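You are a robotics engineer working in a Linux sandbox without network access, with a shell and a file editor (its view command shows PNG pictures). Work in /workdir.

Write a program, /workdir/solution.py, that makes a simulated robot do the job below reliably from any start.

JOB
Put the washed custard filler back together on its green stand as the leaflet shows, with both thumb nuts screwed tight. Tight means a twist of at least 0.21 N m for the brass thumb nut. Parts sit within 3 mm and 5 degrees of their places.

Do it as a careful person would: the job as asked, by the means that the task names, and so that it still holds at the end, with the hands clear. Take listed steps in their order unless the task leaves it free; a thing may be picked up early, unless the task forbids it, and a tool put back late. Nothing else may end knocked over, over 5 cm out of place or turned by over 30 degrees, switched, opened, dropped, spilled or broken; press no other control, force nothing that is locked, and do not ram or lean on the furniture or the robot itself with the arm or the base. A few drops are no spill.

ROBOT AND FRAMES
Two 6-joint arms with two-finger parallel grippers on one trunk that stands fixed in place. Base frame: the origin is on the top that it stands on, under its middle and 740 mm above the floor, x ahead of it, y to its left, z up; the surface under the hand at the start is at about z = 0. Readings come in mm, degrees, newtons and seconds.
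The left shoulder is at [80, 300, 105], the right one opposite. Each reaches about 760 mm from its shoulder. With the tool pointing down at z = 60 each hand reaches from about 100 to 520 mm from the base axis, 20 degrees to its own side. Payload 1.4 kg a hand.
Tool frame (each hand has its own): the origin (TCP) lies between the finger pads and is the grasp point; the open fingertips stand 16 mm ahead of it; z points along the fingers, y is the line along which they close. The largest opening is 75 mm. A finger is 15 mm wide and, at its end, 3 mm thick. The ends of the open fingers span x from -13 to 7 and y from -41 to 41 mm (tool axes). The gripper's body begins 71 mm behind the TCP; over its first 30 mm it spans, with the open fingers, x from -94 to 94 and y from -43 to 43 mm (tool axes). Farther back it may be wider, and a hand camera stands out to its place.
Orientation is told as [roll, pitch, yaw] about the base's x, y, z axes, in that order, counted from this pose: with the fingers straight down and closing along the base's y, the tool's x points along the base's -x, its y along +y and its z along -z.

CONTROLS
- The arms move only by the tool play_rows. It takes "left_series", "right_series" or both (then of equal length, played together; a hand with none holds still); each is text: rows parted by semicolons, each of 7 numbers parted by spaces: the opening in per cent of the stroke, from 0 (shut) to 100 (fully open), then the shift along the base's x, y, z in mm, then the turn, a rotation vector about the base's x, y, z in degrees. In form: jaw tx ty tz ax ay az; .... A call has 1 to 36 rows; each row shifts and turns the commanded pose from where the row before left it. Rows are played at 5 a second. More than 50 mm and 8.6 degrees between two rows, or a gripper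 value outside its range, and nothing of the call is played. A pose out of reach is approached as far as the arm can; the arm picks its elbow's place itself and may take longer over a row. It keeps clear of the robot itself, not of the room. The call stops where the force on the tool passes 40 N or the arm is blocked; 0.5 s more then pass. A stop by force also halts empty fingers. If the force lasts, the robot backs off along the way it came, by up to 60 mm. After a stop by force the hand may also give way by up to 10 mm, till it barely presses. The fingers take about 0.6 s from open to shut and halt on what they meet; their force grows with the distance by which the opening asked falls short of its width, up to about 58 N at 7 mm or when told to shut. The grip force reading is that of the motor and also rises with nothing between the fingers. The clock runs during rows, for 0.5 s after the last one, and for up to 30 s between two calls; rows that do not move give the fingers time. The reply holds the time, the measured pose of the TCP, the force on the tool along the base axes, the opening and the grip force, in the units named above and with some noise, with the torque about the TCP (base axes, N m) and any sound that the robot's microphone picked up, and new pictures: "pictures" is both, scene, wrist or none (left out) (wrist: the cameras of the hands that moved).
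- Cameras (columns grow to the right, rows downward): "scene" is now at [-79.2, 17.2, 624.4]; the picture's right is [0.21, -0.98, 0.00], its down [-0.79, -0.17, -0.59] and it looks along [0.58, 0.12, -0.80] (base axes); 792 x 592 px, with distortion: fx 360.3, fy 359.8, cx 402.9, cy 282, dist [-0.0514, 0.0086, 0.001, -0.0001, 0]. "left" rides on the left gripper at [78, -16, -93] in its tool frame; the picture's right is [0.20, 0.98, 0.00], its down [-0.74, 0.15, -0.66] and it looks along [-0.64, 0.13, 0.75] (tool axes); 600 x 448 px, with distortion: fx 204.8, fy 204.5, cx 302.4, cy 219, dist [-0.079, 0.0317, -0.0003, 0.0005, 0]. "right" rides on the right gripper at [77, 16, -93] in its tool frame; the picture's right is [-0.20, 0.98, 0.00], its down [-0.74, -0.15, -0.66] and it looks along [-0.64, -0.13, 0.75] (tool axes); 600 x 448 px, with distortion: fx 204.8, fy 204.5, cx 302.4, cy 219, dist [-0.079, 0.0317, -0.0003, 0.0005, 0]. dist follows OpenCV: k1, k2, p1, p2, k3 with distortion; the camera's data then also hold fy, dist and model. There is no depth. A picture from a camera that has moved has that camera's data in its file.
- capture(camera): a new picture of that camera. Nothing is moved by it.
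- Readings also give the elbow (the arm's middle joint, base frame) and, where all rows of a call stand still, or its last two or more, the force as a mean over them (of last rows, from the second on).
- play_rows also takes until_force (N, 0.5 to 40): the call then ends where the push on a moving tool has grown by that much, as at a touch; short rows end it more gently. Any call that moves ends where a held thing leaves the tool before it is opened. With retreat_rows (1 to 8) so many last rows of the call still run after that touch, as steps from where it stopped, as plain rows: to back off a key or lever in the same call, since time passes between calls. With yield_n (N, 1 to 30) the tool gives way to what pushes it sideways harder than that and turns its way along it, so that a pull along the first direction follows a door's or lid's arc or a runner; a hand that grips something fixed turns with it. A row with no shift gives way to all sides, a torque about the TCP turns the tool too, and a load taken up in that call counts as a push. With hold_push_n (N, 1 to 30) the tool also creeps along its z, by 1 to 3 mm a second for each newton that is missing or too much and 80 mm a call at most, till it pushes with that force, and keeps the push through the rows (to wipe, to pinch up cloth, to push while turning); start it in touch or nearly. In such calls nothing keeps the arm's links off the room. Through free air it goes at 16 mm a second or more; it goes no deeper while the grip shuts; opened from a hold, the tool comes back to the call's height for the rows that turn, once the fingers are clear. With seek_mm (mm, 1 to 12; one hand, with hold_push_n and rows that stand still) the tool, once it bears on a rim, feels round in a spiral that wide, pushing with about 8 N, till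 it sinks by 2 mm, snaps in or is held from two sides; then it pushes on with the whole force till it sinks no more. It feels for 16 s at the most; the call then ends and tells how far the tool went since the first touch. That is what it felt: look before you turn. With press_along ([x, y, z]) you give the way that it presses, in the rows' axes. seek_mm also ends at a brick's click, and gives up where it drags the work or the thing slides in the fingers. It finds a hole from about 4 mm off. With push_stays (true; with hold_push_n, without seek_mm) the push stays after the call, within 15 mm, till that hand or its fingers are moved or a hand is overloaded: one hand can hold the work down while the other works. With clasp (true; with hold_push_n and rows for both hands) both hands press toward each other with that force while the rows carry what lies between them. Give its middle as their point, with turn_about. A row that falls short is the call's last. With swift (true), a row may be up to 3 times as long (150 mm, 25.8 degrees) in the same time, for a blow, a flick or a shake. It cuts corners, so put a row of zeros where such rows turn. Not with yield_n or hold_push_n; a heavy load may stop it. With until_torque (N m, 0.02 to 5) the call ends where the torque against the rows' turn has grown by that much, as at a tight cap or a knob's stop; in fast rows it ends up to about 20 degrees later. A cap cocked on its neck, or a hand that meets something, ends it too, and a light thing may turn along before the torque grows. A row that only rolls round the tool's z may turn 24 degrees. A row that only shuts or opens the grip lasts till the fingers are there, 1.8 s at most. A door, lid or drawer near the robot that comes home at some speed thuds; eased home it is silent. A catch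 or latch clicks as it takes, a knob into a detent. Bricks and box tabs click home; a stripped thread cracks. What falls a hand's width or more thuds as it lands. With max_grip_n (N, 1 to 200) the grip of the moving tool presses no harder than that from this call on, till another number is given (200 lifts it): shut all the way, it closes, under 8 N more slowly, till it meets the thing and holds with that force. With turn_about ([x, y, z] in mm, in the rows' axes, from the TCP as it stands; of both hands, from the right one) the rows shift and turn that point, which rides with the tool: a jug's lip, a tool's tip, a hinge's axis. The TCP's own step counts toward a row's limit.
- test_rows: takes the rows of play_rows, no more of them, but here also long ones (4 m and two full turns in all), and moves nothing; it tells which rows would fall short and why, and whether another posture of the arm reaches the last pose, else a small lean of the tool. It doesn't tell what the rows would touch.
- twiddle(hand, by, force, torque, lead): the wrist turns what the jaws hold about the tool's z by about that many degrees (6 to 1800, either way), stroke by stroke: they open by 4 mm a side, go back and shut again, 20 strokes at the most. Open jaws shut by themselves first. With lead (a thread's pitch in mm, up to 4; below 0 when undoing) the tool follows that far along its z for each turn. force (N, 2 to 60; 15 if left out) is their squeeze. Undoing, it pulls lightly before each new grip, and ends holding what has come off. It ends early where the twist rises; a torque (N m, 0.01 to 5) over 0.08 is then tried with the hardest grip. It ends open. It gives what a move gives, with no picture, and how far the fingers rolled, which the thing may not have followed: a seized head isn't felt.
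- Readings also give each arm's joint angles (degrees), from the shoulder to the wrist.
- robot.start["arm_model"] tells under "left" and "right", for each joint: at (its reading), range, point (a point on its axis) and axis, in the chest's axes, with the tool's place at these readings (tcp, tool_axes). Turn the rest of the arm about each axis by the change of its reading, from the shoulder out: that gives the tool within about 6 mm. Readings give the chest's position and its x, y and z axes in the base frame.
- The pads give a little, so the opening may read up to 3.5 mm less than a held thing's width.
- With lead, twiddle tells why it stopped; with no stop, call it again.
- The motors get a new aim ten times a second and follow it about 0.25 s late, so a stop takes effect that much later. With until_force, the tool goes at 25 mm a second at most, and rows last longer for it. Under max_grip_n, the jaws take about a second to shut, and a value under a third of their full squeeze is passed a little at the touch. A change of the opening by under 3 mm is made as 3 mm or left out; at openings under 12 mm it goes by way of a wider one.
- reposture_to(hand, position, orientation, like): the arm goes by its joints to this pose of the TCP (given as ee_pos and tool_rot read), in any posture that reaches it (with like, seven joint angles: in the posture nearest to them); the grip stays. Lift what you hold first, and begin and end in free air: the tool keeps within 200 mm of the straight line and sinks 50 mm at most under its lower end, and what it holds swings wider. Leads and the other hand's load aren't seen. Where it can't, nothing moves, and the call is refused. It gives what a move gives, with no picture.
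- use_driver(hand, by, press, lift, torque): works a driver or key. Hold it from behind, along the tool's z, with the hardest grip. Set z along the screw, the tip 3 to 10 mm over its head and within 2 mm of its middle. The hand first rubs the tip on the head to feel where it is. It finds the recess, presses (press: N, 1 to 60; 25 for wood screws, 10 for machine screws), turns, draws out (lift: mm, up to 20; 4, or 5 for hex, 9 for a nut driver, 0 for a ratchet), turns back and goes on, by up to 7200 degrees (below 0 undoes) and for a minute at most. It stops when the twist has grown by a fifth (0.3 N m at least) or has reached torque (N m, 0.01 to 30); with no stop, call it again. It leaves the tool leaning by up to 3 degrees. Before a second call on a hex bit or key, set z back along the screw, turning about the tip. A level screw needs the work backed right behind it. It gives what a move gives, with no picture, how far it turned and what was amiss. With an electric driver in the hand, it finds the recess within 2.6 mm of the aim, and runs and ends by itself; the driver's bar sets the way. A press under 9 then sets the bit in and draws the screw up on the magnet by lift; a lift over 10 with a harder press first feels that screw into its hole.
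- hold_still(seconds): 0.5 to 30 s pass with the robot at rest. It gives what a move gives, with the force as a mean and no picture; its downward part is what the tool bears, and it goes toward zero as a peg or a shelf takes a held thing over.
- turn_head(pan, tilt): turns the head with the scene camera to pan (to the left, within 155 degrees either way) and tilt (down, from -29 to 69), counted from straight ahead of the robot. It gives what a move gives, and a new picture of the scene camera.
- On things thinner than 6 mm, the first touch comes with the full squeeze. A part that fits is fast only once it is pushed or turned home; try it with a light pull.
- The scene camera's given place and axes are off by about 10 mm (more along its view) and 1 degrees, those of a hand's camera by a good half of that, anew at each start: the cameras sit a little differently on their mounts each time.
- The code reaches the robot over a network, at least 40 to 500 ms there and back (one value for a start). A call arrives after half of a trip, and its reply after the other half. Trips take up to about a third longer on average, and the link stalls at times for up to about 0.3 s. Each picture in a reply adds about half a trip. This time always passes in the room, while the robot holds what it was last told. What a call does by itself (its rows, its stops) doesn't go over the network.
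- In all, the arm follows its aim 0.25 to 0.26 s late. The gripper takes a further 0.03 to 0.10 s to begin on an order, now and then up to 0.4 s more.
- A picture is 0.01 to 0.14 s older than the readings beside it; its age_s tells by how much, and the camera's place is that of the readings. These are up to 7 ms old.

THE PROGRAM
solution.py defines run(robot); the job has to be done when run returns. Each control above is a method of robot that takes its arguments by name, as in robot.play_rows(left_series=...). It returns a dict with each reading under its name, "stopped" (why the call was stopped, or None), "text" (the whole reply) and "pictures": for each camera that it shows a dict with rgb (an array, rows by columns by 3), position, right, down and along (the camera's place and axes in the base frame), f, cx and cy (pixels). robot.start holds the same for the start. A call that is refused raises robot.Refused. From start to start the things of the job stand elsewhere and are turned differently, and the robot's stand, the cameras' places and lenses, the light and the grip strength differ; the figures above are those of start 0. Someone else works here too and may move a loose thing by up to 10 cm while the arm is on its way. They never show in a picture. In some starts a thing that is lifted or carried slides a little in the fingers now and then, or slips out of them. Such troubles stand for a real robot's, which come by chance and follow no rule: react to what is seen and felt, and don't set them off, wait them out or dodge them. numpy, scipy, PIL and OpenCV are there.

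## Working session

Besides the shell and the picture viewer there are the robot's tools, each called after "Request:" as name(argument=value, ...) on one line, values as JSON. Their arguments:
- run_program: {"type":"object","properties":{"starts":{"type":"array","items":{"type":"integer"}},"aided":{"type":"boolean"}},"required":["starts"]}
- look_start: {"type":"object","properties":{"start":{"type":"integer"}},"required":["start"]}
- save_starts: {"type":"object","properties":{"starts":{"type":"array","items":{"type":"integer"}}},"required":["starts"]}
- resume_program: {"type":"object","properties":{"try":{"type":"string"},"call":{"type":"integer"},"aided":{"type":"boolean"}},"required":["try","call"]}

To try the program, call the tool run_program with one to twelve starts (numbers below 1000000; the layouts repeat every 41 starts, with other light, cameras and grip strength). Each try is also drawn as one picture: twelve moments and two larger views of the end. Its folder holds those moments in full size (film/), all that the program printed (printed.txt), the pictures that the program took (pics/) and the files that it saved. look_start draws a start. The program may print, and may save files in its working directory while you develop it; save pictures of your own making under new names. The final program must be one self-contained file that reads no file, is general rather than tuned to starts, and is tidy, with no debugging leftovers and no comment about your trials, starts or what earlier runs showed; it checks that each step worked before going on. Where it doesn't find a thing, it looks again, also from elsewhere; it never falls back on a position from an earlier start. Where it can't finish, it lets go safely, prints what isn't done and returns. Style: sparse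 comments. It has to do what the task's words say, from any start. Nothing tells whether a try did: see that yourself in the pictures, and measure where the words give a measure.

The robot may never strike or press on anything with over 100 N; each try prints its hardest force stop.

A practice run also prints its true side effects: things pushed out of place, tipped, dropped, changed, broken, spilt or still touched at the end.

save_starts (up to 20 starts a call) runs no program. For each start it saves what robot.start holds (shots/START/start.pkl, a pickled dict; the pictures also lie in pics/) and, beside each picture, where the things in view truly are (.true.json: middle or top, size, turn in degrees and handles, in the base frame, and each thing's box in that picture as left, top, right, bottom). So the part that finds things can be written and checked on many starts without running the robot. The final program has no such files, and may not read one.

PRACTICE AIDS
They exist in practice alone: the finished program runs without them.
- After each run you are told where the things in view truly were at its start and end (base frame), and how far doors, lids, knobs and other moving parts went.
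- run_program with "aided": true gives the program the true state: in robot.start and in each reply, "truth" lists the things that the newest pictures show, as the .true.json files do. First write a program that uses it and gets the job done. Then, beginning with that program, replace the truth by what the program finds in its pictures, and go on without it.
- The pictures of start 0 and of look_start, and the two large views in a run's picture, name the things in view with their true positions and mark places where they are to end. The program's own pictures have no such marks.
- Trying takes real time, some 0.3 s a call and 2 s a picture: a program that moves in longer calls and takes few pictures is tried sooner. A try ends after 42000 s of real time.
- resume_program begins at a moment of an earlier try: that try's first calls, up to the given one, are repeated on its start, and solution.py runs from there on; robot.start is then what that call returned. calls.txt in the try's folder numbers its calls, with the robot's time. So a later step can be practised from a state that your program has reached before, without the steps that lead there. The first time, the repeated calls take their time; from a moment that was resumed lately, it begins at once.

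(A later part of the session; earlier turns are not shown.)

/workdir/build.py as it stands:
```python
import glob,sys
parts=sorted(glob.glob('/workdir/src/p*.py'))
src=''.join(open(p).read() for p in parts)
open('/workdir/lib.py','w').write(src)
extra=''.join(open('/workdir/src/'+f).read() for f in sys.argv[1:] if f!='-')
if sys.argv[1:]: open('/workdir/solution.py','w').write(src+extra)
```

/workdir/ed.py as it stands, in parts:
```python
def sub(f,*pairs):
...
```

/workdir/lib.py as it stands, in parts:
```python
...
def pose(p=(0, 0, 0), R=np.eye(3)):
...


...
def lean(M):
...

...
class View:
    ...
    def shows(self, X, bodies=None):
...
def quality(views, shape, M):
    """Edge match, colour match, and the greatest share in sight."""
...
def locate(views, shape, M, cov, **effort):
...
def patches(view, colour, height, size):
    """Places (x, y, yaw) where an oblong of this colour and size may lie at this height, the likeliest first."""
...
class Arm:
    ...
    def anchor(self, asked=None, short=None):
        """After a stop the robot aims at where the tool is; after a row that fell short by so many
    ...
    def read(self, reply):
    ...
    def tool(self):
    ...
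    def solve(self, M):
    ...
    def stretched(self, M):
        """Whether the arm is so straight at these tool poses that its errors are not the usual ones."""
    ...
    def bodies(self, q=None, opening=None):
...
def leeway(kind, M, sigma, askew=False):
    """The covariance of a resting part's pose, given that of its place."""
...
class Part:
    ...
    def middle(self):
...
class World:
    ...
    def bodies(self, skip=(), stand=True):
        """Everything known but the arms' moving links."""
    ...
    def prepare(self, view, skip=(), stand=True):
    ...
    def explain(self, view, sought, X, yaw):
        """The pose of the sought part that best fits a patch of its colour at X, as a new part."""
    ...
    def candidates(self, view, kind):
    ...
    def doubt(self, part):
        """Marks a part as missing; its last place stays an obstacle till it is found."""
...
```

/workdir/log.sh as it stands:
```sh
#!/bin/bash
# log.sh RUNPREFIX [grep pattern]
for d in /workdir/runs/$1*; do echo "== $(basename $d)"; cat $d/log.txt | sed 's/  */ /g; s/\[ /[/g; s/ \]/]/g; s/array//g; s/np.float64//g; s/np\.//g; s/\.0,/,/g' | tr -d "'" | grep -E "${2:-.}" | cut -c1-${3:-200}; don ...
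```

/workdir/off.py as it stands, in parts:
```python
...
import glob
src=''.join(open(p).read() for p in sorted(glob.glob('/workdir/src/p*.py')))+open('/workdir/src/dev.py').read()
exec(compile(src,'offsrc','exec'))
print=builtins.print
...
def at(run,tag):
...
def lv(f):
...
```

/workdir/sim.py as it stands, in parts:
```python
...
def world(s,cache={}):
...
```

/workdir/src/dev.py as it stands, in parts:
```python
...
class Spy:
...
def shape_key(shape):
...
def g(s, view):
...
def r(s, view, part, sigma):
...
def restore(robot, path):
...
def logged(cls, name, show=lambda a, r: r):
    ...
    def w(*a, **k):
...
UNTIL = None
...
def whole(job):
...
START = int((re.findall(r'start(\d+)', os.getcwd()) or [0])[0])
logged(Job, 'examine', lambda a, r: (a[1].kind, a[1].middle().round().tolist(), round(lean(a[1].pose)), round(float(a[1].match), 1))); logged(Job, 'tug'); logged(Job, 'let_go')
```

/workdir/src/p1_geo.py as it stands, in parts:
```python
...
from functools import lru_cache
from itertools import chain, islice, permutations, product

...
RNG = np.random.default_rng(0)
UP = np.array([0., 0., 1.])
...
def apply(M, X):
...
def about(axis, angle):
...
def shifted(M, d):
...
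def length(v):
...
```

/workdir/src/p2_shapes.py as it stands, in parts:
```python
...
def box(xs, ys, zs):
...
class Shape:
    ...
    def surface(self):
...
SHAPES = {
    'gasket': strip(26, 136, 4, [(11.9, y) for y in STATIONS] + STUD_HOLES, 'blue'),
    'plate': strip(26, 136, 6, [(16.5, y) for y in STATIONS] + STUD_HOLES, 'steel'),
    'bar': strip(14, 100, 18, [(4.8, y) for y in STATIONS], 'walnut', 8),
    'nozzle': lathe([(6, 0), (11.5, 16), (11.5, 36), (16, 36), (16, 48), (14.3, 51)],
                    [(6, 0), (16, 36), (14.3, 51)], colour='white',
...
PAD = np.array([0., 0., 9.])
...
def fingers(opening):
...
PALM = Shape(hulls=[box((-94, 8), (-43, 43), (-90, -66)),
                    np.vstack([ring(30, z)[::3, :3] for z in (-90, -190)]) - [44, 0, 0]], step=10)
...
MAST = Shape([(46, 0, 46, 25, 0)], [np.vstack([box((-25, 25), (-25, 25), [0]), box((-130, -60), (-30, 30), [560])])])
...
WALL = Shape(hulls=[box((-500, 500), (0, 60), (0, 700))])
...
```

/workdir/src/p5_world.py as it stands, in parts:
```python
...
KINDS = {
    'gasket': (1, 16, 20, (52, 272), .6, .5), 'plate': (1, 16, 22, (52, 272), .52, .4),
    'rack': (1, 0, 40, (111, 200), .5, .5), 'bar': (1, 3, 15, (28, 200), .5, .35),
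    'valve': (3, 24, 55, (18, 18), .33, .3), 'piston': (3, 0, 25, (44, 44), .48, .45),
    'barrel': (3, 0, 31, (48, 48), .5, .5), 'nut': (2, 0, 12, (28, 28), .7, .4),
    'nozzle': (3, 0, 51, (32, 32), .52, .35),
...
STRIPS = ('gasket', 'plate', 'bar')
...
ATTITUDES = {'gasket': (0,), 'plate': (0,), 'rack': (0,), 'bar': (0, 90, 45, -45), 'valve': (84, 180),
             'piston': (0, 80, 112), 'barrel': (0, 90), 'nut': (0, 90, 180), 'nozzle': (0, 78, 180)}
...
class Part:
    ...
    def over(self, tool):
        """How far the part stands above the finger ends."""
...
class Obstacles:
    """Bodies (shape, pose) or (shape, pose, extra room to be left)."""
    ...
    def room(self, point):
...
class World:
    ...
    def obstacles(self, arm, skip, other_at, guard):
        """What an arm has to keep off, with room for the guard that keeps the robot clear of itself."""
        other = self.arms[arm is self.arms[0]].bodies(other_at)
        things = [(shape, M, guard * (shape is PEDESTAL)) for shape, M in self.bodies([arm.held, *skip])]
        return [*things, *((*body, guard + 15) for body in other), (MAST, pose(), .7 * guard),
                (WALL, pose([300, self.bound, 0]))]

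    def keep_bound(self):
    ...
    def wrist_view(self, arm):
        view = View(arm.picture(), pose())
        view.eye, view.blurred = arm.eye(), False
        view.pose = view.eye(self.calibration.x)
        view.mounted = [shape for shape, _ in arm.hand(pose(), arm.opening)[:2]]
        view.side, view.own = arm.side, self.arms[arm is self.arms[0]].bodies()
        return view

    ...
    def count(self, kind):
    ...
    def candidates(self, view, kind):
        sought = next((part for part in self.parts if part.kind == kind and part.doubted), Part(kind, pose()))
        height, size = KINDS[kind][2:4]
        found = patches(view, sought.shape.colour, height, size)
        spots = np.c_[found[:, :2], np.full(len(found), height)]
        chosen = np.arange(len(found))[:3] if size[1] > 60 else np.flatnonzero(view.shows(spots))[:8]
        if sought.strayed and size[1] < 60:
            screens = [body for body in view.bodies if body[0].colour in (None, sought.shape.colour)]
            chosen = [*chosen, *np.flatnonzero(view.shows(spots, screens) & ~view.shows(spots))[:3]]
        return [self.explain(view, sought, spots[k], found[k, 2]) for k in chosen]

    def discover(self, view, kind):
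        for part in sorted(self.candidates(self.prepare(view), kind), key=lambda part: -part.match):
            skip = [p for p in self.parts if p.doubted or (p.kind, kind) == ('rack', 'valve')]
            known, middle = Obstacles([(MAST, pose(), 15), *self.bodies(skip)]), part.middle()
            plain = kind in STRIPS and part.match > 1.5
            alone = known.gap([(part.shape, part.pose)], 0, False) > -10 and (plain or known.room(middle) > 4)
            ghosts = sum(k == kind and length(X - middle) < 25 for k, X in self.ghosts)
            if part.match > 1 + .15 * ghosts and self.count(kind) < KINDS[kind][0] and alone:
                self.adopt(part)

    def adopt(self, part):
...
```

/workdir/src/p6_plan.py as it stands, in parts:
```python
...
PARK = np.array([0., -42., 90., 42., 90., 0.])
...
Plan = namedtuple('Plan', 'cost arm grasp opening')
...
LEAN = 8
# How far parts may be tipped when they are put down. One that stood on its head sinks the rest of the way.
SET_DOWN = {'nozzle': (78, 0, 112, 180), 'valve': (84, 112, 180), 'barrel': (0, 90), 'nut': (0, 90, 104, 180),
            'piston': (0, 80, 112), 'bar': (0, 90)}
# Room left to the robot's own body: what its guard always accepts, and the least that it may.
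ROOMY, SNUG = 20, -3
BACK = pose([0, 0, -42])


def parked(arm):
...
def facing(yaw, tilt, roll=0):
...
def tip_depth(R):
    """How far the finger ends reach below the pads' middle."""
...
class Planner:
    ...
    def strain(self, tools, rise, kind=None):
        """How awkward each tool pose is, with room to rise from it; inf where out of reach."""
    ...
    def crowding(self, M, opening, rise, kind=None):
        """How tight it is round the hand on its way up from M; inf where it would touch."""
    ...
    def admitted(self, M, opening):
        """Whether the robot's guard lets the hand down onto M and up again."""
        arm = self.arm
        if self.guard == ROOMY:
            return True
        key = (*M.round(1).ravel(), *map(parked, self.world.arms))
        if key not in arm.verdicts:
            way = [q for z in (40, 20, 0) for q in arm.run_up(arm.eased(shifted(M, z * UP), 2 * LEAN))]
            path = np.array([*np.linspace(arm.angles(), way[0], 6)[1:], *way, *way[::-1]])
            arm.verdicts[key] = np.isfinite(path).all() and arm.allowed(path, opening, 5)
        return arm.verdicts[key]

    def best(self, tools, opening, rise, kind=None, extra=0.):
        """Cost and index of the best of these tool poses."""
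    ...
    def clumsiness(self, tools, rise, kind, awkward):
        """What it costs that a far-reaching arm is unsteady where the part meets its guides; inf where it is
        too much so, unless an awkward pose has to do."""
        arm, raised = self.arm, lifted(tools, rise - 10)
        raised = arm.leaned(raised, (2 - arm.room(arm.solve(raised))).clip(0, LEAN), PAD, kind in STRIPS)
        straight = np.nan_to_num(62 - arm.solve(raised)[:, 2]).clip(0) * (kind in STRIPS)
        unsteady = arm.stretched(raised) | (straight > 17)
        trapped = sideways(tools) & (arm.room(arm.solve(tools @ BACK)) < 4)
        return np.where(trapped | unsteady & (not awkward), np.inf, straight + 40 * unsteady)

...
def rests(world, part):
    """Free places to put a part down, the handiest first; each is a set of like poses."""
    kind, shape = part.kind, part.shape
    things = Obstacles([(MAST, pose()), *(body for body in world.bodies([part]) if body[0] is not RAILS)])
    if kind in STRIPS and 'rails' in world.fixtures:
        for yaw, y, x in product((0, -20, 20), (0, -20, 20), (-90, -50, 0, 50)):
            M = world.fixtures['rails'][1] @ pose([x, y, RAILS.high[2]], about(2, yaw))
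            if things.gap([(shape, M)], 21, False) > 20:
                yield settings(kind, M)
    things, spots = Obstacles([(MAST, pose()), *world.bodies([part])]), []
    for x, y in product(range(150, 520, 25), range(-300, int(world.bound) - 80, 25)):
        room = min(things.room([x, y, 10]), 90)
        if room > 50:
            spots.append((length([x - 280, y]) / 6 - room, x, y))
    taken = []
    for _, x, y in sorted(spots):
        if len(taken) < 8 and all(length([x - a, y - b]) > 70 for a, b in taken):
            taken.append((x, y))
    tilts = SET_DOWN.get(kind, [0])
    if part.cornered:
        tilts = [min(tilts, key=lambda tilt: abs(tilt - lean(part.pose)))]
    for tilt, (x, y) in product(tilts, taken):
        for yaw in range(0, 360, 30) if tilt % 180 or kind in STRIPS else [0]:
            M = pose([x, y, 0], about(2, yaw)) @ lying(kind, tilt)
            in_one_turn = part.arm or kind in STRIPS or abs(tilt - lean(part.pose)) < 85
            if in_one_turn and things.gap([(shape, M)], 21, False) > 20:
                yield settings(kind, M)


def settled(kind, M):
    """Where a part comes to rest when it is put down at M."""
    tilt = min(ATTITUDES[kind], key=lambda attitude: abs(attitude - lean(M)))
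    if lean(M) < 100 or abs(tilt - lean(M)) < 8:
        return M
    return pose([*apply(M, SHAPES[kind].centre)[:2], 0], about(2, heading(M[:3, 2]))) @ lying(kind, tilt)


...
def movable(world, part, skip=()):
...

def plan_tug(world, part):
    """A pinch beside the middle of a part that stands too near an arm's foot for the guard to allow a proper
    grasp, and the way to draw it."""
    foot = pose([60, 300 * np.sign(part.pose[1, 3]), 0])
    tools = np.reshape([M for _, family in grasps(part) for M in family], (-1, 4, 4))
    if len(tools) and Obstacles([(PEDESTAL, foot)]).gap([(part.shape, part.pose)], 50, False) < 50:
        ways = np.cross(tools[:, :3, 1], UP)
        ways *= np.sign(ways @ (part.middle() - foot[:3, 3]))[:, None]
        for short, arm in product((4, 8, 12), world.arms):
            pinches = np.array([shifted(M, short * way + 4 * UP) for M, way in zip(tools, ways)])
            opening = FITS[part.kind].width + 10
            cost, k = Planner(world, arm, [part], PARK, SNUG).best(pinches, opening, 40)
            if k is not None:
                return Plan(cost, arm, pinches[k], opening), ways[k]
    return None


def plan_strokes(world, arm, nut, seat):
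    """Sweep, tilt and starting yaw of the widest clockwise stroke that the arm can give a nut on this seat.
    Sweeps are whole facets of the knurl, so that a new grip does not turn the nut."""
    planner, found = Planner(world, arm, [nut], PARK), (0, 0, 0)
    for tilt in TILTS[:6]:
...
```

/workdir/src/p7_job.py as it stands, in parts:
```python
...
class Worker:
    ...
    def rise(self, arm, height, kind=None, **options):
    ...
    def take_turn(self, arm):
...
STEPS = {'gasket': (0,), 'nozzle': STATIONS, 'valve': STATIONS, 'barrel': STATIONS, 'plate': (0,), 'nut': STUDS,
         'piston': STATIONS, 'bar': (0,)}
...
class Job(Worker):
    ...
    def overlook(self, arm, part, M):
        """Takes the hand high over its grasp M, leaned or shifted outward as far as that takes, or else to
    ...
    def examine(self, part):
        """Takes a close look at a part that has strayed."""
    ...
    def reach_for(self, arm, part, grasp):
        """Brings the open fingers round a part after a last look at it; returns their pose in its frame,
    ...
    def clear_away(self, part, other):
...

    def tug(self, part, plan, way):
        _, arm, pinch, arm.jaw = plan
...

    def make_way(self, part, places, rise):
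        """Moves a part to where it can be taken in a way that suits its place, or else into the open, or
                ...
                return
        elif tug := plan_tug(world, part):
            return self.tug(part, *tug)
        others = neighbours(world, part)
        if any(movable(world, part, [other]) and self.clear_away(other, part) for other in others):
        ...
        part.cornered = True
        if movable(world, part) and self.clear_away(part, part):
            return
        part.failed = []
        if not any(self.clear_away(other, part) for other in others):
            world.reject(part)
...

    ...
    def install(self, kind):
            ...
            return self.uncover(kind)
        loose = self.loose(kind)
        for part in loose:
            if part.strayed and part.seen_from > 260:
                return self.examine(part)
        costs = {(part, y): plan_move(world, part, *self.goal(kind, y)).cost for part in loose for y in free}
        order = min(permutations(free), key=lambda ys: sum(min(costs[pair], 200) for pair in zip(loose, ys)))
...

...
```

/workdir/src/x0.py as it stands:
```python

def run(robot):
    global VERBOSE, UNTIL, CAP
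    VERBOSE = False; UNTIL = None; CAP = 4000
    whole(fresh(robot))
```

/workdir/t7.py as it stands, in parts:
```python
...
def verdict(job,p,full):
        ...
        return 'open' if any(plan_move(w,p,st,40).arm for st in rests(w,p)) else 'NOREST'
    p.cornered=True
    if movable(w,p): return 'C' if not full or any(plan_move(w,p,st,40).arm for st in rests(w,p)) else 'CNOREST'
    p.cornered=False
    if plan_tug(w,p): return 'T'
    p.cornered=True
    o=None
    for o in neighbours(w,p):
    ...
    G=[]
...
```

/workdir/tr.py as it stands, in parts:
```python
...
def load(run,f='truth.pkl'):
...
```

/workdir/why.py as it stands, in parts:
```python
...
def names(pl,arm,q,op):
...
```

```bash
cd /workdir && cat > /tmp/a.py <<'E'
from off import *
import off
off.VERBOSE=False
job=at('063_start159','gasket');w=job.world
p=[p for p in w.parts if p.kind=='nozzle' and p.pose[0,3]<200][0];w.doubt(p)
w.prepare=lambda v,*a,**k:v
for n in ('012','034','035','036'):
    v=lv('/workdir/runs/063_start159/v/%s_scan.pkl'%n)
    print(n,'barrel',np.array(quality([v],SHAPES['barrel'],locate([v],SHAPES['barrel'],pose([149,292,0]),leeway('barrel',pose(),5)))),v.shows(np.array([[149,292,31.]])))
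    f=patches(v,'amber' if 0 else SHAPES['barrel'].colour,31,(48,48));print(f[:6].round().tolist())
    if n=='012': continue
    f=patches(v,'white',51,(32,32));print([(*x[:2].round().astype(int).tolist(),int(s)) for x,s in zip(f,v.shows(np.c_[f[:,:2],np.full(len(f),51)]))])
    e=v.pose[:3,3];X=np.array([118,265,22]);X=e+(X-e)*(51-e[2])/(X[2]-e[2]);print('ray',X.round())
    c=w.explain(v,p,X,0);print('direct',c.middle().round(),lean(c.pose),c.match,np.array(quality([v],c.shape,c.pose)))
E
./py /tmp/a.py
```

```text
012 barrel [0.79 0.88 0.57] [ True]
[[156.0, 302.0, 0.0], [504.0, 185.0, 0.0], [495.0, 593.0, 0.0], [462.0, 176.0, 0.0], [450.0, 548.0, 0.0], [336.0, 308.0, 0.0]]
034 barrel [0.55 0.76 0.57] [ True]
[[183.0, 323.0, 0.0], [267.0, -115.0, 0.0], [306.0, 464.0, 0.0], [300.0, 320.0, 0.0], [303.0, 383.0, 0.0], [150.0, 293.0, 0.0]]
[(378, 137, 1), (249, -28, 1), (192, 80, 1), (330, 146, 1), (384, 95, 1), (102, 242, 1), (195, 341, 1), (177, 185, 1), (126, 134, 1), (195, -37, 1), (288, -22, 1), (198, -85, 1), (210, 161, 1), (396, 374, 1), (192, 254, 1), (123, 32, 1), (96, 194, 1), (387, 416, 1), (294, 512, 0), (327, 206, 1), (246, -157, 1)]
ray [103. 251.  51.]
direct [114. 279.  14.] 77.35317731647991 1.271439037205351 [0.66 0.63 0.49]
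035 barrel [0.67 0.83 0.55] [False]
[[156.0, 302.0, 0.0], [504.0, 185.0, 0.0], [495.0, 593.0, 0.0], [471.0, 179.0, 0.0], [450.0, 548.0, 0.0], [336.0, 308.0, 0.0]]
[(648, 32, 0), (324, -310, 1), (414, 461, 1), (630, 68, 0), (318, -85, 1), (735, 80, 0), (648, 257, 0), (492, -37, 1), (654, 146, 0), (315, -199, 1), (714, 164, 0), (489, 110, 1), (759, 182, 0), (525, 290, 1), (648, -70, 0), (405, -127, 1), (690, -64, 0), (-60, -211, 1), (402, -280, 1), (528, 221, 1), (207, -16, 1), (-15, 53, 1), (711, -7, 0), (651, -403, 1), (444, -202, 1), (759, -49, 0), (81, -358, 0), (693, -97, 0), (18, -184, 1), (108, 242, 1), (57, -10, 1), (-60, 29, 1), (243, 251, 1), (759, 227, 0), (447, -127, 1), (258, 32, 1), (729, 20, 0), (693, 233, 0), (612, 335, 0), (414, -202, 1), (21, -343, 0), (570, 296, 1), (651, 305, 0), (261, 101, 1), (564, 242, 1), (-15, -61, 1), (663, 350, 0), (690, 356, 0), (402, -325, 1), (-60, -274, 1), (729, 137, 0), (741, 254, 0), (228, -127, 1), (228, 308, 1), (411, 122, 0), (117, 50, 1), (237, -229, 1), (351, -418, 1), (138, -361, 0), (606, -382, 1), (450, 347, 1), (81, 329, 0), (0, -274, 1), (-60, 509, 0), (81, 398, 0), (231, -160, 1), (441, 284, 1), (480, -448, 1), (-15, 434, 0), (591, -238, 1), (384, -448, 1), (171, 122, 1), (231, 359, 1), (33, -427, 0), (207, 170, 1), (543, -448, 1), (-60, -61, 1), (444, -271, 1), (102, -415, 0), (51, 425, 0), (123, 8, 1), (699, -379, 1), (33, 155, 1), (567, -118, 1), (618, 416, 1), (261, 206, 1), (576, -433, 1), (-60, -103, 1), (240, 209, 1), (486, -319, 1), (12, 101, 1), (105, 176, 1), (675, 602, 1), (186, -85, 1), (408, 617, 1), (-3, 188, 1), (582, 608, 0), (-9, 635, 0), (21, 632, 0), (-60, 92, 1), (-60, 611, 0), (-30, -388, 0), (147, -46, 1), (-60, -163, 1), (252, 623, 1), (351, 614, 1), (489, -355, 1), (504, 491, 1), (-30, 92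, 1), (123, 632, 1), (702, -202, 1), (201, -304, 1), (285, 554, 1), (-30, -268, 1), (81, 635, 1), (438, -337, 1), (633, -217, 1), (303, -418, 1), (588, -304, 1), (-60, 143, 1), (495, -391, 1), (114, -229, 1), (153, 170, 1), (192, 638, 1), (153, -211, 1), (531, -241, 1), (693, 491, 1), (696, 431, 1), (519, 551, 1), (-60, 374, 0), (-6, 248, 1), (444, 215, 1), (663, 410, 1), (666, -244, 1), (336, 254, 1), (522, 428, 1), (636, -313, 1), (636, -169, 1), (660, 470, 1), (-3, 293, 1), (534, -193, 1), (591, 515, 1), (459, 629, 1), (153, -145, 1), (48, 515, 1), (-60, 281, 1), (759, -88, 0), (246, 578, 1), (702, -145, 1), (369, 518, 1), (189, -184, 1), (237, -382, 1), (204, -457, 1), (105, -457, 1), (171, 476, 1), (276, -451, 1), (18, 512, 0), (267, 509, 1), (426, 383, 1), (264, -421, 1), (702, -310, 1), (321, 527, 1), (93, 554, 1), (99, 461, 1), (426, -397, 1), (-60, 233, 1), (219, 533, 1), (705, 674, 1), (84, 590, 1), (522, 365, 1), (150, 416, 1), (369, 566, 1), (15, 335, 0), (126, 581, 1), (720, 812, 1), (24, 566, 0), (-3, 575, 0), (696, 827, 0), (702, 779, 1), (96, -88, 1), (399, 551, 1), (585, 656, 0), (147, 341, 0), (198, 857, 0), (357, 845, 1), (348, 821, 1), (489, 782, 1), (258, 788, 1), (642, 737, 1), (594, 857, 1), (249, 857, 0), (144, 755, 1), (291, 773, 1), (240, 821, 1), (246, 734, 1), (516, 755, 1), (447, 770, 1), (387, 704, 1), (393, 812, 1), (300, 725, 1), (543, 833, 1), (201, 755, 1), (429, 701, 1), (387, 752, 1), (99, 737, 0)]
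ray [109. 253.  51.]
direct [114. 279.  14.] 77.00617451222524 1.1305176931568839 [0.5  0.71 0.76]
036 barrel [0.72 0.8  0.51] [False]
[[162.0, 299.0, 0.0], [507.0, 185.0, 0.0], [498.0, 590.0, 0.0], [477.0, 179.0, 0.0], [450.0, 551.0, 0.0], [339.0, 308.0, 0.0]]
[(-60, 764, 0), (30, 857, 0), (654, 29, 0), (-6, 812, 0), (411, 455, 1), (651, -13, 0), (-60, 2, 1), (-60, 836, 0), (645, 71, 0), (321, -88, 1), (324, -115, 1), (489, -40, 1), (654, -73, 0), (744, 74, 0), (654, 248, 0), (-24, 731, 0), (315, -199, 1), (324, -289, 1), (759, 167, 0), (-60, 701, 0), (657, 128, 0), (525, 287, 1), (96, 857, 0), (-18, 53, 1), (732, 101, 0), (495, 110, 1), (516, 77, 1), (654, 197, 0), (63, 821, 0), (108, 242, 1), (405, -124, 1), (528, 224, 1), (696, -103, 0), (207, -10, 1), (474, 65, 1), (741, 11, 0), (60, -4, 1), (654, 302, 0), (567, 245, 1), (573, 293, 1), (615, 332, 0), (450, 341, 1), (225, 311, 1), (240, 254, 1), (108, 677, 0), (402, -274, 1), (306, 803, 0), (417, 116, 0), (447, -196, 1), (72, 650, 0), (705, -73, 0), (666, 344, 0), (258, 35, 1), (450, -124, 1), (411, -196, 1), (231, -124, 1), (720, 338, 0), (24, -178, 1), (195, 740, 0), (258, 110, 1), (759, 218, 0), (759, -64, 0), (168, 125, 1), (369, 836, 0), (93, 71, 1), (120, 53, 1), (231, 365, 1), (237, -229, 1), (33, 158, 1), (732, -13, 0), (213, 173, 1), (48, 425, 0), (759, 248, 0), (234, -160, 1), (12, 410, 0), (579, -91, 1), (126, 92, 1), (-15, 584, 0), (291, 842, 0), (273, -133, 1), (15, -61, 1), (570, -115, 1), (615, 413, 1), (-21, 479, 0), (594, -232, 1), (672, 599, 0), (123, 14, 1), (186, -79, 1), (102, 179, 1), (9, 104, 1), (258, 212, 1), (402, 617, 1), (447, -265, 1), (237, 209, 1), (87, 317, 0), (285, -40, 1), (354, 617, 1), (-3, 194, 1), (-27, 107, 1), (-60, 101, 1), (90, 143, 1), (237, 626, 1), (114, 629, 0), (147, -43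, 1), (501, 494, 1), (288, 557, 1), (-3, 290, 1), (690, 494, 1), (588, 515, 1), (18, 512, 0), (633, -157, 1), (-6, 254, 1), (177, -298, 1), (204, -304, 1), (117, -226, 1), (321, 257, 1), (516, 617, 1), (342, 257, 1), (534, -241, 1), (693, 437, 1), (150, -301, 1), (-36, 383, 0), (453, 218, 1), (516, 425, 1), (159, -202, 1), (318, 533, 1), (759, -100, 0), (462, 626, 1), (516, 551, 1), (51, 521, 0), (702, -190, 1), (489, 380, 1), (642, -208, 1), (147, -331, 0), (534, -145, 1), (-60, 335, 0), (-60, 200, 1), (267, 512, 1), (144, -145, 1), (369, 518, 1), (534, -187, 1), (90, 551, 1), (99, 458, 1), (120, -274, 1), (-21, 347, 0), (402, 560, 1), (219, 536, 1), (552, 389, 1), (423, 386, 1), (117, 500, 1), (9, 332, 0), (138, 569, 1), (150, 413, 1), (687, 824, 1), (174, 380, 1), (-60, 293, 1), (399, 353, 1), (156, 341, 0), (702, 668, 0), (639, 857, 1), (108, -91, 1), (486, 779, 1), (576, 836, 1), (450, 857, 0), (117, 743, 0), (531, 857, 1), (471, 815, 1), (540, 743, 1), (174, 851, 0), (432, 776, 1), (138, 782, 0), (189, 815, 0), (216, 857, 0), (327, 734, 1)]
ray [108. 255.  51.]
direct [117. 278.  13.] 78.72523729337168 1.101587026673258 [0.48 0.61 0.55]
```

```bash
cd /workdir && cat > /tmp/a.py <<'E'
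from off import *
import off
off.VERBOSE=False
job=at('063_start159','ready');w=job.world
w.parts=[p for p in w.parts if p.kind not in('barrel','nut','nozzle')]
v=lv('/workdir/runs/063_start159/v/012_scan.pkl');P=v.pose;v.eye=lambda x:P;v.own=[b for a in job.arms for b in a.bodies()]
w.prepare(v)
print(v.shows(np.array([[156,302,31.],[149,292,31]])),[shape_key(b[0]) for b in v.bodies if not v.shows(np.array([[156,302,31.]]),[b])[0]])
for c in w.candidates(v,'barrel'): print(c.middle().round(),round(lean(c.pose)),round(c.match,2))
E
./py /tmp/a.py
```

```text
[False  True] ['LINKS[0]']
[482. 180.  29.] 0 1.55
[496. 595.  31.] 0 1.05
[479. 180.  31.] 0 1.56
[470. 568.  31.] 1 1.38
[ 790. -615.   31.] 0 0.1
[ 360. -516.   31.] 0 0.24
[ 551. -614.   32.] 0 0.27
[ 362. -518.   28.] 1 0.23
```

```bash
cd /workdir && cat ed.py; head -14 src/p1_geo.py; cat > /tmp/e.py <<'E'
from ed import *
f='src/p6_plan.py'
s=open(f).read()
a=s.index('def plan_tug');b=s.index('def plan_strokes')
s=s[:a]+'''def escapes(world, part):
    """The shifts along the table that take a part into more open space, the best first."""
    things, shifts = Obstacles([(MAST, pose()), world.wall(), *world.bodies([part])]), []

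    def gap(shift):
        return things.gap([(part.shape, shifted(part.pose, shift))], 0, False)

    def openness(shift):
        return min(things.room(part.middle() + shift), 70) - length(shift) / 10

    for yaw in range(0, 360, 10):
        way = np.outer(range(0, 130, 10), about(2, yaw)[0])
        shifts.append(max(takewhile(lambda shift: gap(shift) > gap(way[0]) - 2, way), key=openness))
    return sorted((shift for shift in shifts if openness(shift) > openness(0 * shift) + 8), key=openness)[::-1]


def pokes(part, way):
    """Poses of the shut fingers right behind a part that is to be pushed this way, each with a cost."""
    body, middle, across = Obstacles([(part.shape, part.pose)]), part.middle(), np.cross(UP, way)
    X = apply(part.pose, part.shape.surface()) - middle
    low, high = X[:, 2].min() + 3, X[:, 2].max() - 4
    for yaw, tilt, roll, aside, z, back in RNG.uniform((0, -45, -35, -12, low, 4), (360, 55, 35, 12, high, 14), (400, 6)):
        R, met = facing(yaw, tilt, roll), X[(X[:, 2] > z) & (abs(X @ across - aside) < 5)]
        if len(met):
            M = pose(middle + ((met @ way).min() - back) * way + aside * across - R[:, 2] * 16, R)
            M[2, 3] += middle[2] + z + tip_depth(R) - apply(M, PAD)[2]
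            hand = [(piece, shifted(M, up * UP)) for up in (0, 12, 24) for piece in (fingers(SHUT), PALM)]
            if body.gap(hand, 2, False) > 1:
                yield 2 * abs(aside) + 2 * (z - low) + 20 * abs(R[:, 1] @ across), M


def plan_push(world, part):
    """For a part that cannot be grasped, where the fingers go down behind it and how they push it."""
    for shift in escapes(world, part):
        options = list(pokes(part, shift / length(shift)))
        for arm in world.arms if options else ():
            planner, (costs, tools) = Planner(world, arm, [part], PARK, SNUG), map(np.array, zip(*options))
            stages = [[shifted(M, share * shift) for share in (.2, .4, .7, 1)] for M in tools]
            costs += planner.strain(np.array(stages)[:, -1], 40)
            for k in np.flatnonzero(costs < np.inf):
                costs[k] += max(planner.crowding(M, SHUT, 0) for M in stages[k])
            cost, k = planner.best(tools, SHUT, 40, extra=costs)
            if k is not None:
                return Plan(cost, arm, tools[k], SHUT), shift
    return None


'''+s[b:]
open(f,'w').write(s)
sub(f,'''# How far parts may be tipped when they are put down. One that stood on its head sinks the rest of the way.
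SET_DOWN = {'nozzle': (78, 0, 112, 180), 'valve': (84, 112, 180), 'barrel': (0, 90), 'nut': (0, 90, 104, 180),
            'piston': (0, 80, 112), 'bar': (0, 90)}
''','''# How far parts may be tipped when they are put down, and the tilts that some of them then sink to.
SET_DOWN = {'nozzle': (78, 0, 112, 180), 'valve': (84, 112, 180), 'barrel': (0, 90), 'nut': (0, 90, 104, 180),
            'piston': (0, 80, 112), 'bar': (0, 42, 90)}
SINKS = {('nozzle', 112): 78, ('valve', 112): 84, ('nut', 104): 90, ('bar', 42): 0}
''','BACK = pose([0, 0, -42])\n','BACK = pose([0, 0, -42])\nSHUT = 3\n',
'''    tilt = min(ATTITUDES[kind], key=lambda attitude: abs(attitude - lean(M)))
    if lean(M) < 100 or abs(tilt - lean(M)) < 8:
''','''    tilt = SINKS.get((kind, round(lean(M))))
    if tilt is None:
''',
'''        if self.guard == ROOMY:
            return True
''','''        if self.guard == ROOMY and M[0, 3] > 160:
            return True
''','for z in (40, 20, 0) for q','for z in (40, 30, 20, 10, 0) for q',
'''"""What it costs that a far-reaching arm is unsteady where the part meets its guides; inf where it is
        too much so, unless an awkward pose has to do."""''','''"""What it costs that the arm reaches far, or sees a strip only edge-on, where the part meets its
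        guides; inf where that makes it too unsteady, unless an awkward pose has to do."""''',
"unsteady = arm.stretched(raised) | (straight > 17)","unsteady = arm.stretched(raised) | (straight > 17) | (abs(tools[:, 2, 1]) > .9) & (kind in STRIPS)",
"    if kind in STRIPS and 'rails' in world.fixtures:","    if kind in STRIPS and 'rails' in world.fixtures and (part.arm or lean(part.pose) < 85):",
"in_one_turn = part.arm or kind in STRIPS or abs","in_one_turn = part.arm or abs")
f='src/p5_world.py'
sub(f,'''        return [*things, *((*body, guard + 15) for body in other), (MAST, pose(), .7 * guard),
                (WALL, pose([300, self.bound, 0]))]
''','''        return [*things, *((*body, guard + 15) for body in other), (MAST, pose(), .7 * guard), self.wall()]

    def wall(self):
        return WALL, pose([300, self.bound, 0])
''',
'''        chosen = np.arange(len(found))[:3] if size[1] > 60 else np.flatnonzero(view.shows(spots))[:8]
''','''        shown = np.any([view.shows(spots + corner, view.own) for corner in box((-9, 9), (-9, 9), [0])], 0)
        shown &= view.shows(spots, view.bodies[len(view.own):])
        chosen = np.arange(len(found))[:3] if size[1] > 60 else np.flatnonzero(shown)[:8]
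''','view.shows(spots, screens) & ~view.shows(spots)','view.shows(spots, screens) & ~shown',
'''    def discover(self, view, kind):
''','''    def discover(self, view, kind):
        new = []
''','''            if part.match > 1 + .15 * ghosts and self.count(kind) < KINDS[kind][0] and alone:
                self.adopt(part)
''','''            double = new and not view.shows(middle[None], new)[0]
            if part.match > 1 + .15 * ghosts and self.count(kind) < KINDS[kind][0] and alone and not double:
                self.adopt(part)
                new.append((part.shape, part.pose))
''',
"view.side, view.own = arm.side, self.arms[arm is self.arms[0]].bodies()","view.side, view.own = arm.side, [arm.bodies()[3], *self.arms[arm is self.arms[0]].bodies()]")
f='src/p7_job.py'
s=open(f).read()
a=s.index('    def tug(');b=s.index('    def make_way')
s=s[:a]+'''    def shove(self, part):
        """Pushes a part out of a corner with the shut fingers; tells whether there was a way."""
        if not (found := plan_push(self.world, part)):
            return False
        (_, arm, start, arm.jaw), shift = found
        self.take_turn(arm)
        self.overlook(arm, part, start)
        if self.reach_for(arm, part, start) is not None:
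            arm.shift(shifted(arm.tool(), shift), 4)
            part.pose = shifted(part.pose, (arm.tool() - start)[:3, 3] * [1, 1, 0])
            part.failed, part.strayed, part.seen_from = [], True, np.inf
            self.rise(arm, part.over(start) + 20)
        return True

'''+s[b:]
open(f,'w').write(s)
sub(f,'''        elif tug := plan_tug(world, part):
            return self.tug(part, *tug)
''','''        elif part.middle()[0] < 160 and self.shove(part):
            return
''','''        if movable(world, part) and self.clear_away(part, part):
            return
        part.failed = []
''','''        if movable(world, part) and self.clear_away(part, part) or not part.failed and self.shove(part):
            return
        part.failed = []
''',
'''        loose = self.loose(kind)
        for part in loose:
            if part.strayed and part.seen_from > 260:
                return self.examine(part)
''','''        for part in chain(*map(self.loose, STEPS)):
            if (part.strayed or part.match < 1.15) and part.seen_from > 260:
                return self.examine(part)
        loose = self.loose(kind)
''')
sub('src/p1_geo.py','permutations, product','permutations, product, takewhile')
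sub('src/dev.py',"logged(Job, 'tug')","logged(Job, 'shove', lambda a, r: (r, a[1].kind, a[1].middle().round().tolist()))")
sub('t7.py',"    if plan_tug(w,p): return 'T'\n    p.cornered=True\n","    p.cornered=True\n    t=time.time();r=plan_push(w,p)\n    if r: return 'PUSH %s %s %.0fs'%(r[0].arm.name,r[1].round(),time.time()-t)\n")
E
./py /tmp/e.py && python build.py dev.py x0.py && python lint.py; python t7.py 1016,1126,1152,1163,2049,2072,2081,2210
```

```text
def sub(f,*pairs):
    f='/workdir/src/'+f;s=open(f).read()
    for a,b in zip(pairs[::2],pairs[1::2]):
        if s.count(a)!=1: print('!! %d matches in %s: %s'%(s.count(a),f,a[:70]))
        else: s=s.replace(a,b)
    open(f,'w').write(s)
def add(f,t): open('/workdir/src/'+f,'a').write(t)
def func(f,text):
    """replace (or append) the def/class whose header starts text"""
    import re
    f='/workdir/src/'+f;s=open(f).read();text=text.strip('\n')+'\n';head=text.split('\n')[0];ind=len(head)-len(head.lstrip());key=re.match(r'\s*(def \w+\(|class \w+)',head).group(0)
    L=s.split('\n');I=[i for i,l in enumerate(L) if l.startswith(key)]
    if len(I)>1: print('!! ambiguous',key);return
    if not I: s=s.rstrip('\n')+'\n'+('\n' if ind else '\n\n')+text
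    else:
        i=I[0];j=i+1
        while j<len(L) and (not L[j].strip() or len(L[j])-len(L[j].lstrip())>ind): j+=1
        while not L[j-1].strip(): j-=1
        s='\n'.join(L[:i]+text.rstrip('\n').split('\n')+L[j:])
    open(f,'w').write(s)
"""Puts the custard filler together on its stand.

Parts are found by fitting their outlines to the pictures. The stand doubles as the gauge by
which the errors of arms and cameras are learned. Units are mm and degrees throughout.
"""
import re
from collections import namedtuple
from functools import lru_cache
from itertools import chain, islice, permutations, product

import cv2
import numpy as np
from scipy.spatial import ConvexHull
from scipy.spatial.transform import RotationTraceback (most recent call last):
  File "/tmp/e.py", line 54, in <module>
    sub(f,'''# How far parts may be tipped when they are put down. One that stood on its head sinks the rest of the way.
    ~~~^^^^^^^^^^^^^^^^^^^^^^^^^^^^^^^^^^^^^^^^^^^^^^^^^^^^^^^^^^^^^^^^^^^^^^^^^^^^^^^^^^^^^^^^^^^^^^^^^^^^^^^^^^^^^^^^^
    SET_DOWN = {'nozzle': (78, 0, 112, 180), 'valve': (84, 112, 180), 'barrel': (0, 90), 'nut': (0, 90, 104, 180),
    ^^^^^^^^^^^^^^^^^^^^^^^^^^^^^^^^^^^^^^^^^^^^^^^^^^^^^^^^^^^^^^^^^^^^^^^^^^^^^^^^^^^^^^^^^^^^^^^^^^^^^^^^^^^^^^
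    ...<20 lines>...
    "    if kind in STRIPS and 'rails' in world.fixtures:","    if kind in STRIPS and 'rails' in world.fixtures and (part.arm or lean(part.pose) < 85):",
    ^^^^^^^^^^^^^^^^^^^^^^^^^^^^^^^^^^^^^^^^^^^^^^^^^^^^^^^^^^^^^^^^^^^^^^^^^^^^^^^^^^^^^^^^^^^^^^^^^^^^^^^^^^^^^^^^^^^^^^^^^^^^^^^^^^^^^^^^^^^^^^^^^^^^^
    "in_one_turn = part.arm or kind in STRIPS or abs","in_one_turn = part.arm or abs")
    ^^^^^^^^^^^^^^^^^^^^^^^^^^^^^^^^^^^^^^^^^^^^^^^^^^^^^^^^^^^^^^^^^^^^^^^^^^^^^^^^^^
  File "/workdir/ed.py", line 2, in sub
    f='/workdir/src/'+f;s=open(f).read()
                          ~~~~^^^
FileNotFoundError: [Errno 2] No such file or directory: '/workdir/src/src/p6_plan.py'
Traceback (most recent call last):
  File "/workdir/t7.py", line 60, in <module>
    s,job,p=c;r=verdict(job,p,len(sys.argv)>3);C[r.split()[0]]+=1
                ~~~~~~~^^^^^^^^^^^^^^^^^^^^^^^
  File "/workdir/t7.py", line 42, in verdict
    if plan_tug(w,p): return 'T'
       ^^^^^^^^
NameError: name 'plan_tug' is not defined. Did you mean: 'plan_push'?
```

```bash
cd /workdir && sed -i "2s|.*|    f='/workdir/'+f if f.startswith('src/') or not __import__('os').path.exists('/workdir/src/'+f) else '/workdir/src/'+f;s=open(f).read()|" ed.py && python - <<'E'
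s=open('/tmp/e.py').read()
a=s.index("s=open(f).read()");b=s.index("sub(f,'''# How far")
open('/tmp/e.py','w').write(s[:a]+s[b:])
E
./py /tmp/e.py && python build.py dev.py x0.py && python lint.py; python t7.py 1016,1126,1152,1163,2049,2072,2081,2210 0
```

```text
unused globals set()
attrs never set ['cost', 'simplices', 'width', 'OPEN', 'start', 'SLACK', 'search', 'STIFFNESS', 'Refused', 'turn_head', 'DRIFT', 'STAND', 'entry', 'play_rows', 'test_rows', 'SAG', 'FRICTION', 'catch', 'equations', 'CENTRES', 'SCENE', 'groups']
attrs never read ['force']
long lines 1
1016 L26 valve [307 141   8] lean 84 rel [ -4 192] PUSH left [60. -0.  0.] 3s
1126 L9 valve [283 140   8] lean 84 rel [-32 190] STUCK -3 fingers SHAPES["rack"] barrel
1152 L34 valve [312 374   8] lean 84 rel [-30 156] PUSH left [-79.  14.   0.] 2s
1163 L25 valve [324 389   8] lean 84 rel [-27 169] STUCK -0 fingers SHAPES["gasket"] valve
2049 L3 valve [304 190   8] lean 84 rel [-59 187] PUSH left [-120.   -0.    0.] 1s
2072 L27 valve [315 328   8] lean 84 rel [-25 154] STUCK 2 fingers STAND None
2081 L25 valve [330 387   8] lean 84 rel [-22 167] PUSH left [120.  -0.   0.] 1s
2210 L32 piston [ 496 -129   23] lean 80 rel [117 -19] STUCK 6 camera SHAPES["gasket"] None
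{'PUSH': 4, 'STUCK': 4} 71s
```

```bash
cd /workdir && cat > /tmp/e.py <<'E'
from ed import *
sub('p7_job.py',"or not part.failed and self.shove(part):","or self.shove(part):")
sub('p6_plan.py',"""    for yaw, tilt, roll, aside, z, back in RNG.uniform((0, -45, -35, -12, low, 4), (360, 55, 35, 12, high, 14), (400, 6)):
""","""    ranges = (0, -45, -35, -12, low, 4), (360, 55, 35, 12, max(high, low), 14)
    for yaw, tilt, roll, aside, z, back in RNG.uniform(*ranges, (500, 6)):
""")
E
./py /tmp/e.py; cat > src/x1.py <<'E'

def run(robot):
    global VERBOSE, UNTIL, CAP
    VERBOSE = False; UNTIL = 'nozzle'; CAP = 1500
    job = restore(robot, '/workdir/runs/063_start159/ck_gasket.pkl')
    for a in job.arms: a.read(robot.start); a.anchor(); a.jaw = a.opening
    p = [p for p in job.world.parts if p.kind == 'nozzle' and abs(p.pose[0, 3] - 245) < 20][0]
    p.seat, p.home = pose([0, 0, 48]), True
    job.rise(job.arms[0], 40)
    whole(job)
E
python build.py dev.py x1.py && python lint.py | tail -1
```

```text
long lines 0
```

Request:
resume_program(try="063_start159", call=87, aided=true)

```text
start 159: the program ran to its end; ended at 1278 s after 172 calls; force stops 0; side effects: none; picture: runs/064_start159/film.png
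truly, at the start (base frame, mm): custard filler stand middle [372.0, 118.0, 84.0], turned -88.0 degrees; white nozzle middle [148.0, 194.0, 26.0], turned 87.0 degrees; white nozzle middle [418.0, 470.0, 26.0], turned -175.0 degrees; white nozzle middle [247.0, 429.0, 26.0], turned 10.0 degrees; blue gasket middle [305.0, -210.0, 18.0], turned -90.0 degrees; red valve middle [295.0, 470.0, 42.0], turned -90.0 degrees; red valve middle [295.0, 400.0, 42.0], turned -90.0 degrees; red valve middle [295.0, 330.0, 42.0], turned -90.0 degrees; amber barrel middle [472.0, 574.0, 31.0], turned -146.0 degrees; amber barrel middle [151.0, 297.0, 31.0], turned -30.0 degrees; amber barrel middle [482.0, 185.0, 31.0], turned 71.0 degrees; clamp plate middle [395.0, -210.0, 19.0], turned -90.0 degrees; wooden push bar middle [534.0, -212.0, 9.0], turned 89.0 degrees; black piston middle [494.0, 270.0, 44.0], turned 160.0 degrees; black piston middle [423.0, 331.0, 44.0], turned 178.0 degrees; black piston middle [267.0, -7.0, 44.0], turned -1.0 degrees
truly, at the end (base frame, mm): custard filler stand middle [372.0, 118.0, 84.0], turned -88.0 degrees; white nozzle middle [116.0, 283.0, 13.0], turned 120.0 degrees; white nozzle middle [374.0, 42.0, 74.0], turned 89.0 degrees; white nozzle middle [371.0, 118.0, 74.0], turned -17.0 degrees; blue gasket middle [371.0, 117.0, 82.0], turned -88.0 degrees; red valve middle [295.0, 470.0, 42.0], turned -90.0 degrees; red valve middle [295.0, 400.0, 42.0], turned -90.0 degrees; red valve middle [295.0, 330.0, 42.0], turned -90.0 degrees; amber barrel middle [472.0, 574.0, 31.0], turned -146.0 degrees; amber barrel middle [152.0, 297.0, 31.0], turned -30.0 degrees; amber barrel middle [482.0, 185.0, 31.0], turned 71.0 degrees; clamp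 plate middle [455.0, -209.0, 19.0], turned -90.0 degrees; wooden push bar middle [315.0, -208.0, 25.0], turned -90.0 degrees; black piston middle [494.0, 270.0, 44.0], turned 160.0 degrees; black piston middle [423.0, 331.0, 44.0], turned 178.0 degrees; black piston middle [267.0, -7.0, 44.0], turned -1.0 degrees
51 the nozzle is not where it was | 73 the nozzle cannot be taken as planned | 117 the nozzle is not where it was | 189 no way to bring the nozzle | 203 no way to bring the nozzle | 208 the nozzle is not where it was | P: raise RuntimeError('cap')
                                               ^^^^^^^^^^^^^^^^^^^^^^^^^
RuntimeError: cap
 cpu 494 wall 1501 rss 164
```

```bash
cd /workdir && ./log.sh 064 '^\[' 130 | grep -v -E "refine|scan|gauge| q " | head -40; ./log.sh 064 scan | wc -l
```

```text
== 064_start159
[43 298s p25] examine (barrel, [473, 573, 33.0], 1, 1.7)
[44 304s p26] examine (piston, [495, 265, 43.0], 0, 1.5)
[51 311s p27] doubt (nozzle, [145, 188, 27.0], reject)
[51 311s p27] >> the nozzle is not where it was
[55 327s p29] adopt nozzle [322. -209. 14.] lean 76 match 1.06
[56 338s p30] examine (nozzle, [318, -221, 11.0], 81, 0.9)
[64 362s p32] pick (nozzle, left, [418, 468, -0.0], 17)
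[67 376s p33] enter (nozzle, ([-0.1, 0.4, 0.]))
[68 377s p33] lower [0.1 -75.8 74.3]
[71 382s p34] on_seat (nozzle, -76, 0.3)
[73 392s p35] >> the nozzle cannot be taken as planned
[81 402s p36] doubt (nozzle, [325, -211, 9.0], review)
[90 432s p38] pick (plate, right, [391, -216, 16.0], 0/-12)
[98 450s p40] put_down None
[98 450s p40] relay (plate, True, [452, -215, 19.0], 0)
[115 611s p54] adopt nozzle [125. 239. 27.] lean 53 match 1.04
[117 626s p55] doubt (nozzle, [125, 239, 27.0], reject)
[117 626s p55] >> the nozzle is not where it was
[156 929s p80] pick (bar, right, [532, -217, 1.0], -0/0)
[167 958s p83] put_down None
[167 958s p83] relay (bar, True, [312, -213, 25.0], 0)
[179 1074s p92] adopt nozzle [128. 261. 24.] lean 125 match 1.14
[180 1086s p93] examine (nozzle, [113, 279, 13.0], 78, 1.4)
[185 1086s p93] shove (False, nozzle, [113, 279, 13.0])
[189 1086s p93] shove (False, nozzle, [113, 279, 13.0])
[189 1086s p93] doubt (nozzle, [113, 279, 13.0], reject)
[189 1086s p93] >> no way to bring the nozzle
[197 1184s p99] adopt nozzle [126. 259. 30.] lean 148 match 1.05
[198 1192s p100] examine (nozzle, [114, 280, 14.0], 77, 1.6)
[198 1192s p100] shove (False, nozzle, [114, 280, 14.0])
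[203 1192s p100] shove (False, nozzle, [114, 280, 14.0])
[203 1192s p100] doubt (nozzle, [114, 280, 14.0], reject)
[203 1192s p100] >> no way to bring the nozzle
[207 1245s p102] adopt nozzle [543. 285. 10.] lean 51 match 1.13
[208 1257s p103] doubt (nozzle, [543, 285, 10.0], reject)
[208 1257s p103] >> the nozzle is not where it was
[213 1277s p106] Traceback (most recent call last):
66
```

```bash
cd /workdir && cat > /tmp/a.py <<'E'
from why import *
import off
off.VERBOSE=False
from collections import Counter
job=at('063_start159','gasket');w=job.world
p=[p for p in w.parts if p.kind=='nozzle' and p.pose[0,3]<200][0]
p.pose=pickle.load(open('/workdir/runs/064_start159/v/100_nozzle.pkl','rb'))['M'];p.cornered=True
print(p.pose[:3,3],apply(p.pose,[0,0,52]))
E=escapes(w,p);print([e[:2].round().astype(int).tolist() for e in E])
for sh in E[::2]:
    O=list(pokes(p,sh/length(sh)));T=np.array([o[1] for o in O]);out=[]
    for arm in job.arms:
        pl=Planner(w,arm,[p],PARK,SNUG);pl.skip=[p];ok=pl.strain(T,40)<np.inf
        G=[names(pl,arm,arm.solve(M),SHUT) for M in T[ok]]
        out+=[arm.name,int((arm.room(arm.solve(T))>2).sum()),int(ok.sum()),sum(g[0]>1 for g in G),Counter(g[1][:3]+'/'+g[2][:4] for g in G if g[0]<=1).most_common(2)]
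    print(sh[:2].round(),len(O),*out)
E
./py /tmp/a.py | cut -c1-200
```

```text
[104.41 302.46   7.9 ] [124.27 255.81  19.44]
[[69, -12], [66, -24], [70, 0], [79, 14], [75, 27], [69, -40], [78, 45], [69, 58], [69, -58], [71, 84], [71, -84], [60, 104], [60, -104], [41, 113], [41, -113], [21, -118], [0, -110], [21, 118]]
[ 69. -12.] 235 left 99 39 0 [('fin/PEDE', 25), ('cam/uppe', 8)] right 31 31 0 [('pal/LINK', 19), ('fin/LINK', 11)]
[70. -0.] 229 left 102 45 0 [('fin/PEDE', 29), ('cam/uppe', 11)] right 33 33 0 [('pal/LINK', 19), ('fin/LINK', 12)]
[75. 27.] 216 left 91 48 0 [('fin/PEDE', 29), ('cam/uppe', 11)] right 38 38 0 [('pal/LINK', 21), ('fin/LINK', 11)]
[78. 45.] 208 left 78 40 2 [('cam/uppe', 14), ('pal/PEDE', 12)] right 39 39 0 [('pal/LINK', 25), ('fin/LINK', 10)]
[ 69. -58.] 268 left 101 54 3 [('fin/PEDE', 44), ('cam/uppe', 4)] right 26 26 0 [('pal/LINK', 17), ('fin/LINK', 9)]
[ 71. -84.] 297 left 129 69 0 [('fin/PEDE', 54), ('cam/uppe', 10)] right 19 19 0 [('fin/LINK', 10), ('pal/LINK', 7)]
[  60. -104.] 290 left 128 64 2 [('fin/PEDE', 38), ('cam/uppe', 14)] right 18 18 0 [('pal/LINK', 10), ('fin/LINK', 7)]
[  41. -113.] 291 left 136 66 2 [('fin/PEDE', 31), ('cam/uppe', 23)] right 22 22 0 [('fin/LINK', 15), ('pal/LINK', 7)]
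[   0. -110.] 265 left 138 86 2 [('cam/uppe', 37), ('fin/PEDE', 28)] right 19 19 0 [('fin/LINK', 10), ('pal/LINK', 7)]
```

```bash
cd /workdir && grep -h "examine (" runs/0[56]*/log.txt | sed "s/.*examine ('//; s/',.*, / /; s/)//" | awk '{a[$1]=a[$1]" "$2} END{for(k in a) print k":"a[k]}'; grep -H -A3 -E "examine .*, (0\.[0-9]|1\.0)\)" runs/0[56]*/log.txt | cut -c6-140 | head -30
```

```text
barrel: 1.7 1.6 1.7 1.8 1.6 1.5 1.7 1.4 1.7
nut: 1.4 1.3 1.2
gasket: 1.5
plate: 1.3 1.6
piston: 1.4 1.4 1.5 1.8 1.5 1.4 1.5
nozzle: 1.8 1.6 1.6 1.5 1.7 1.6 1.1 1.1 0.9 1.4 1.6
bar: 1.9 1.8 1.8 1.9 1.8 1.8 1.9 1.8
064_start159/log.txt:[56 338s p30] examine ('nozzle', [318.0, -221.0, 11.0], 81, 0.9)
064_start159/log.txt-[64 362s p32] pick ('nozzle', 'left', [418.0, 468.0, -0.0], '17')
064_start159/log.txt-[67 376s p33] enter ('nozzle', array([-0.1,  0.4,  0. ]))
064_start159/log.txt-[68 377s p33] lower [  0.1 -75.8  74.3]
```

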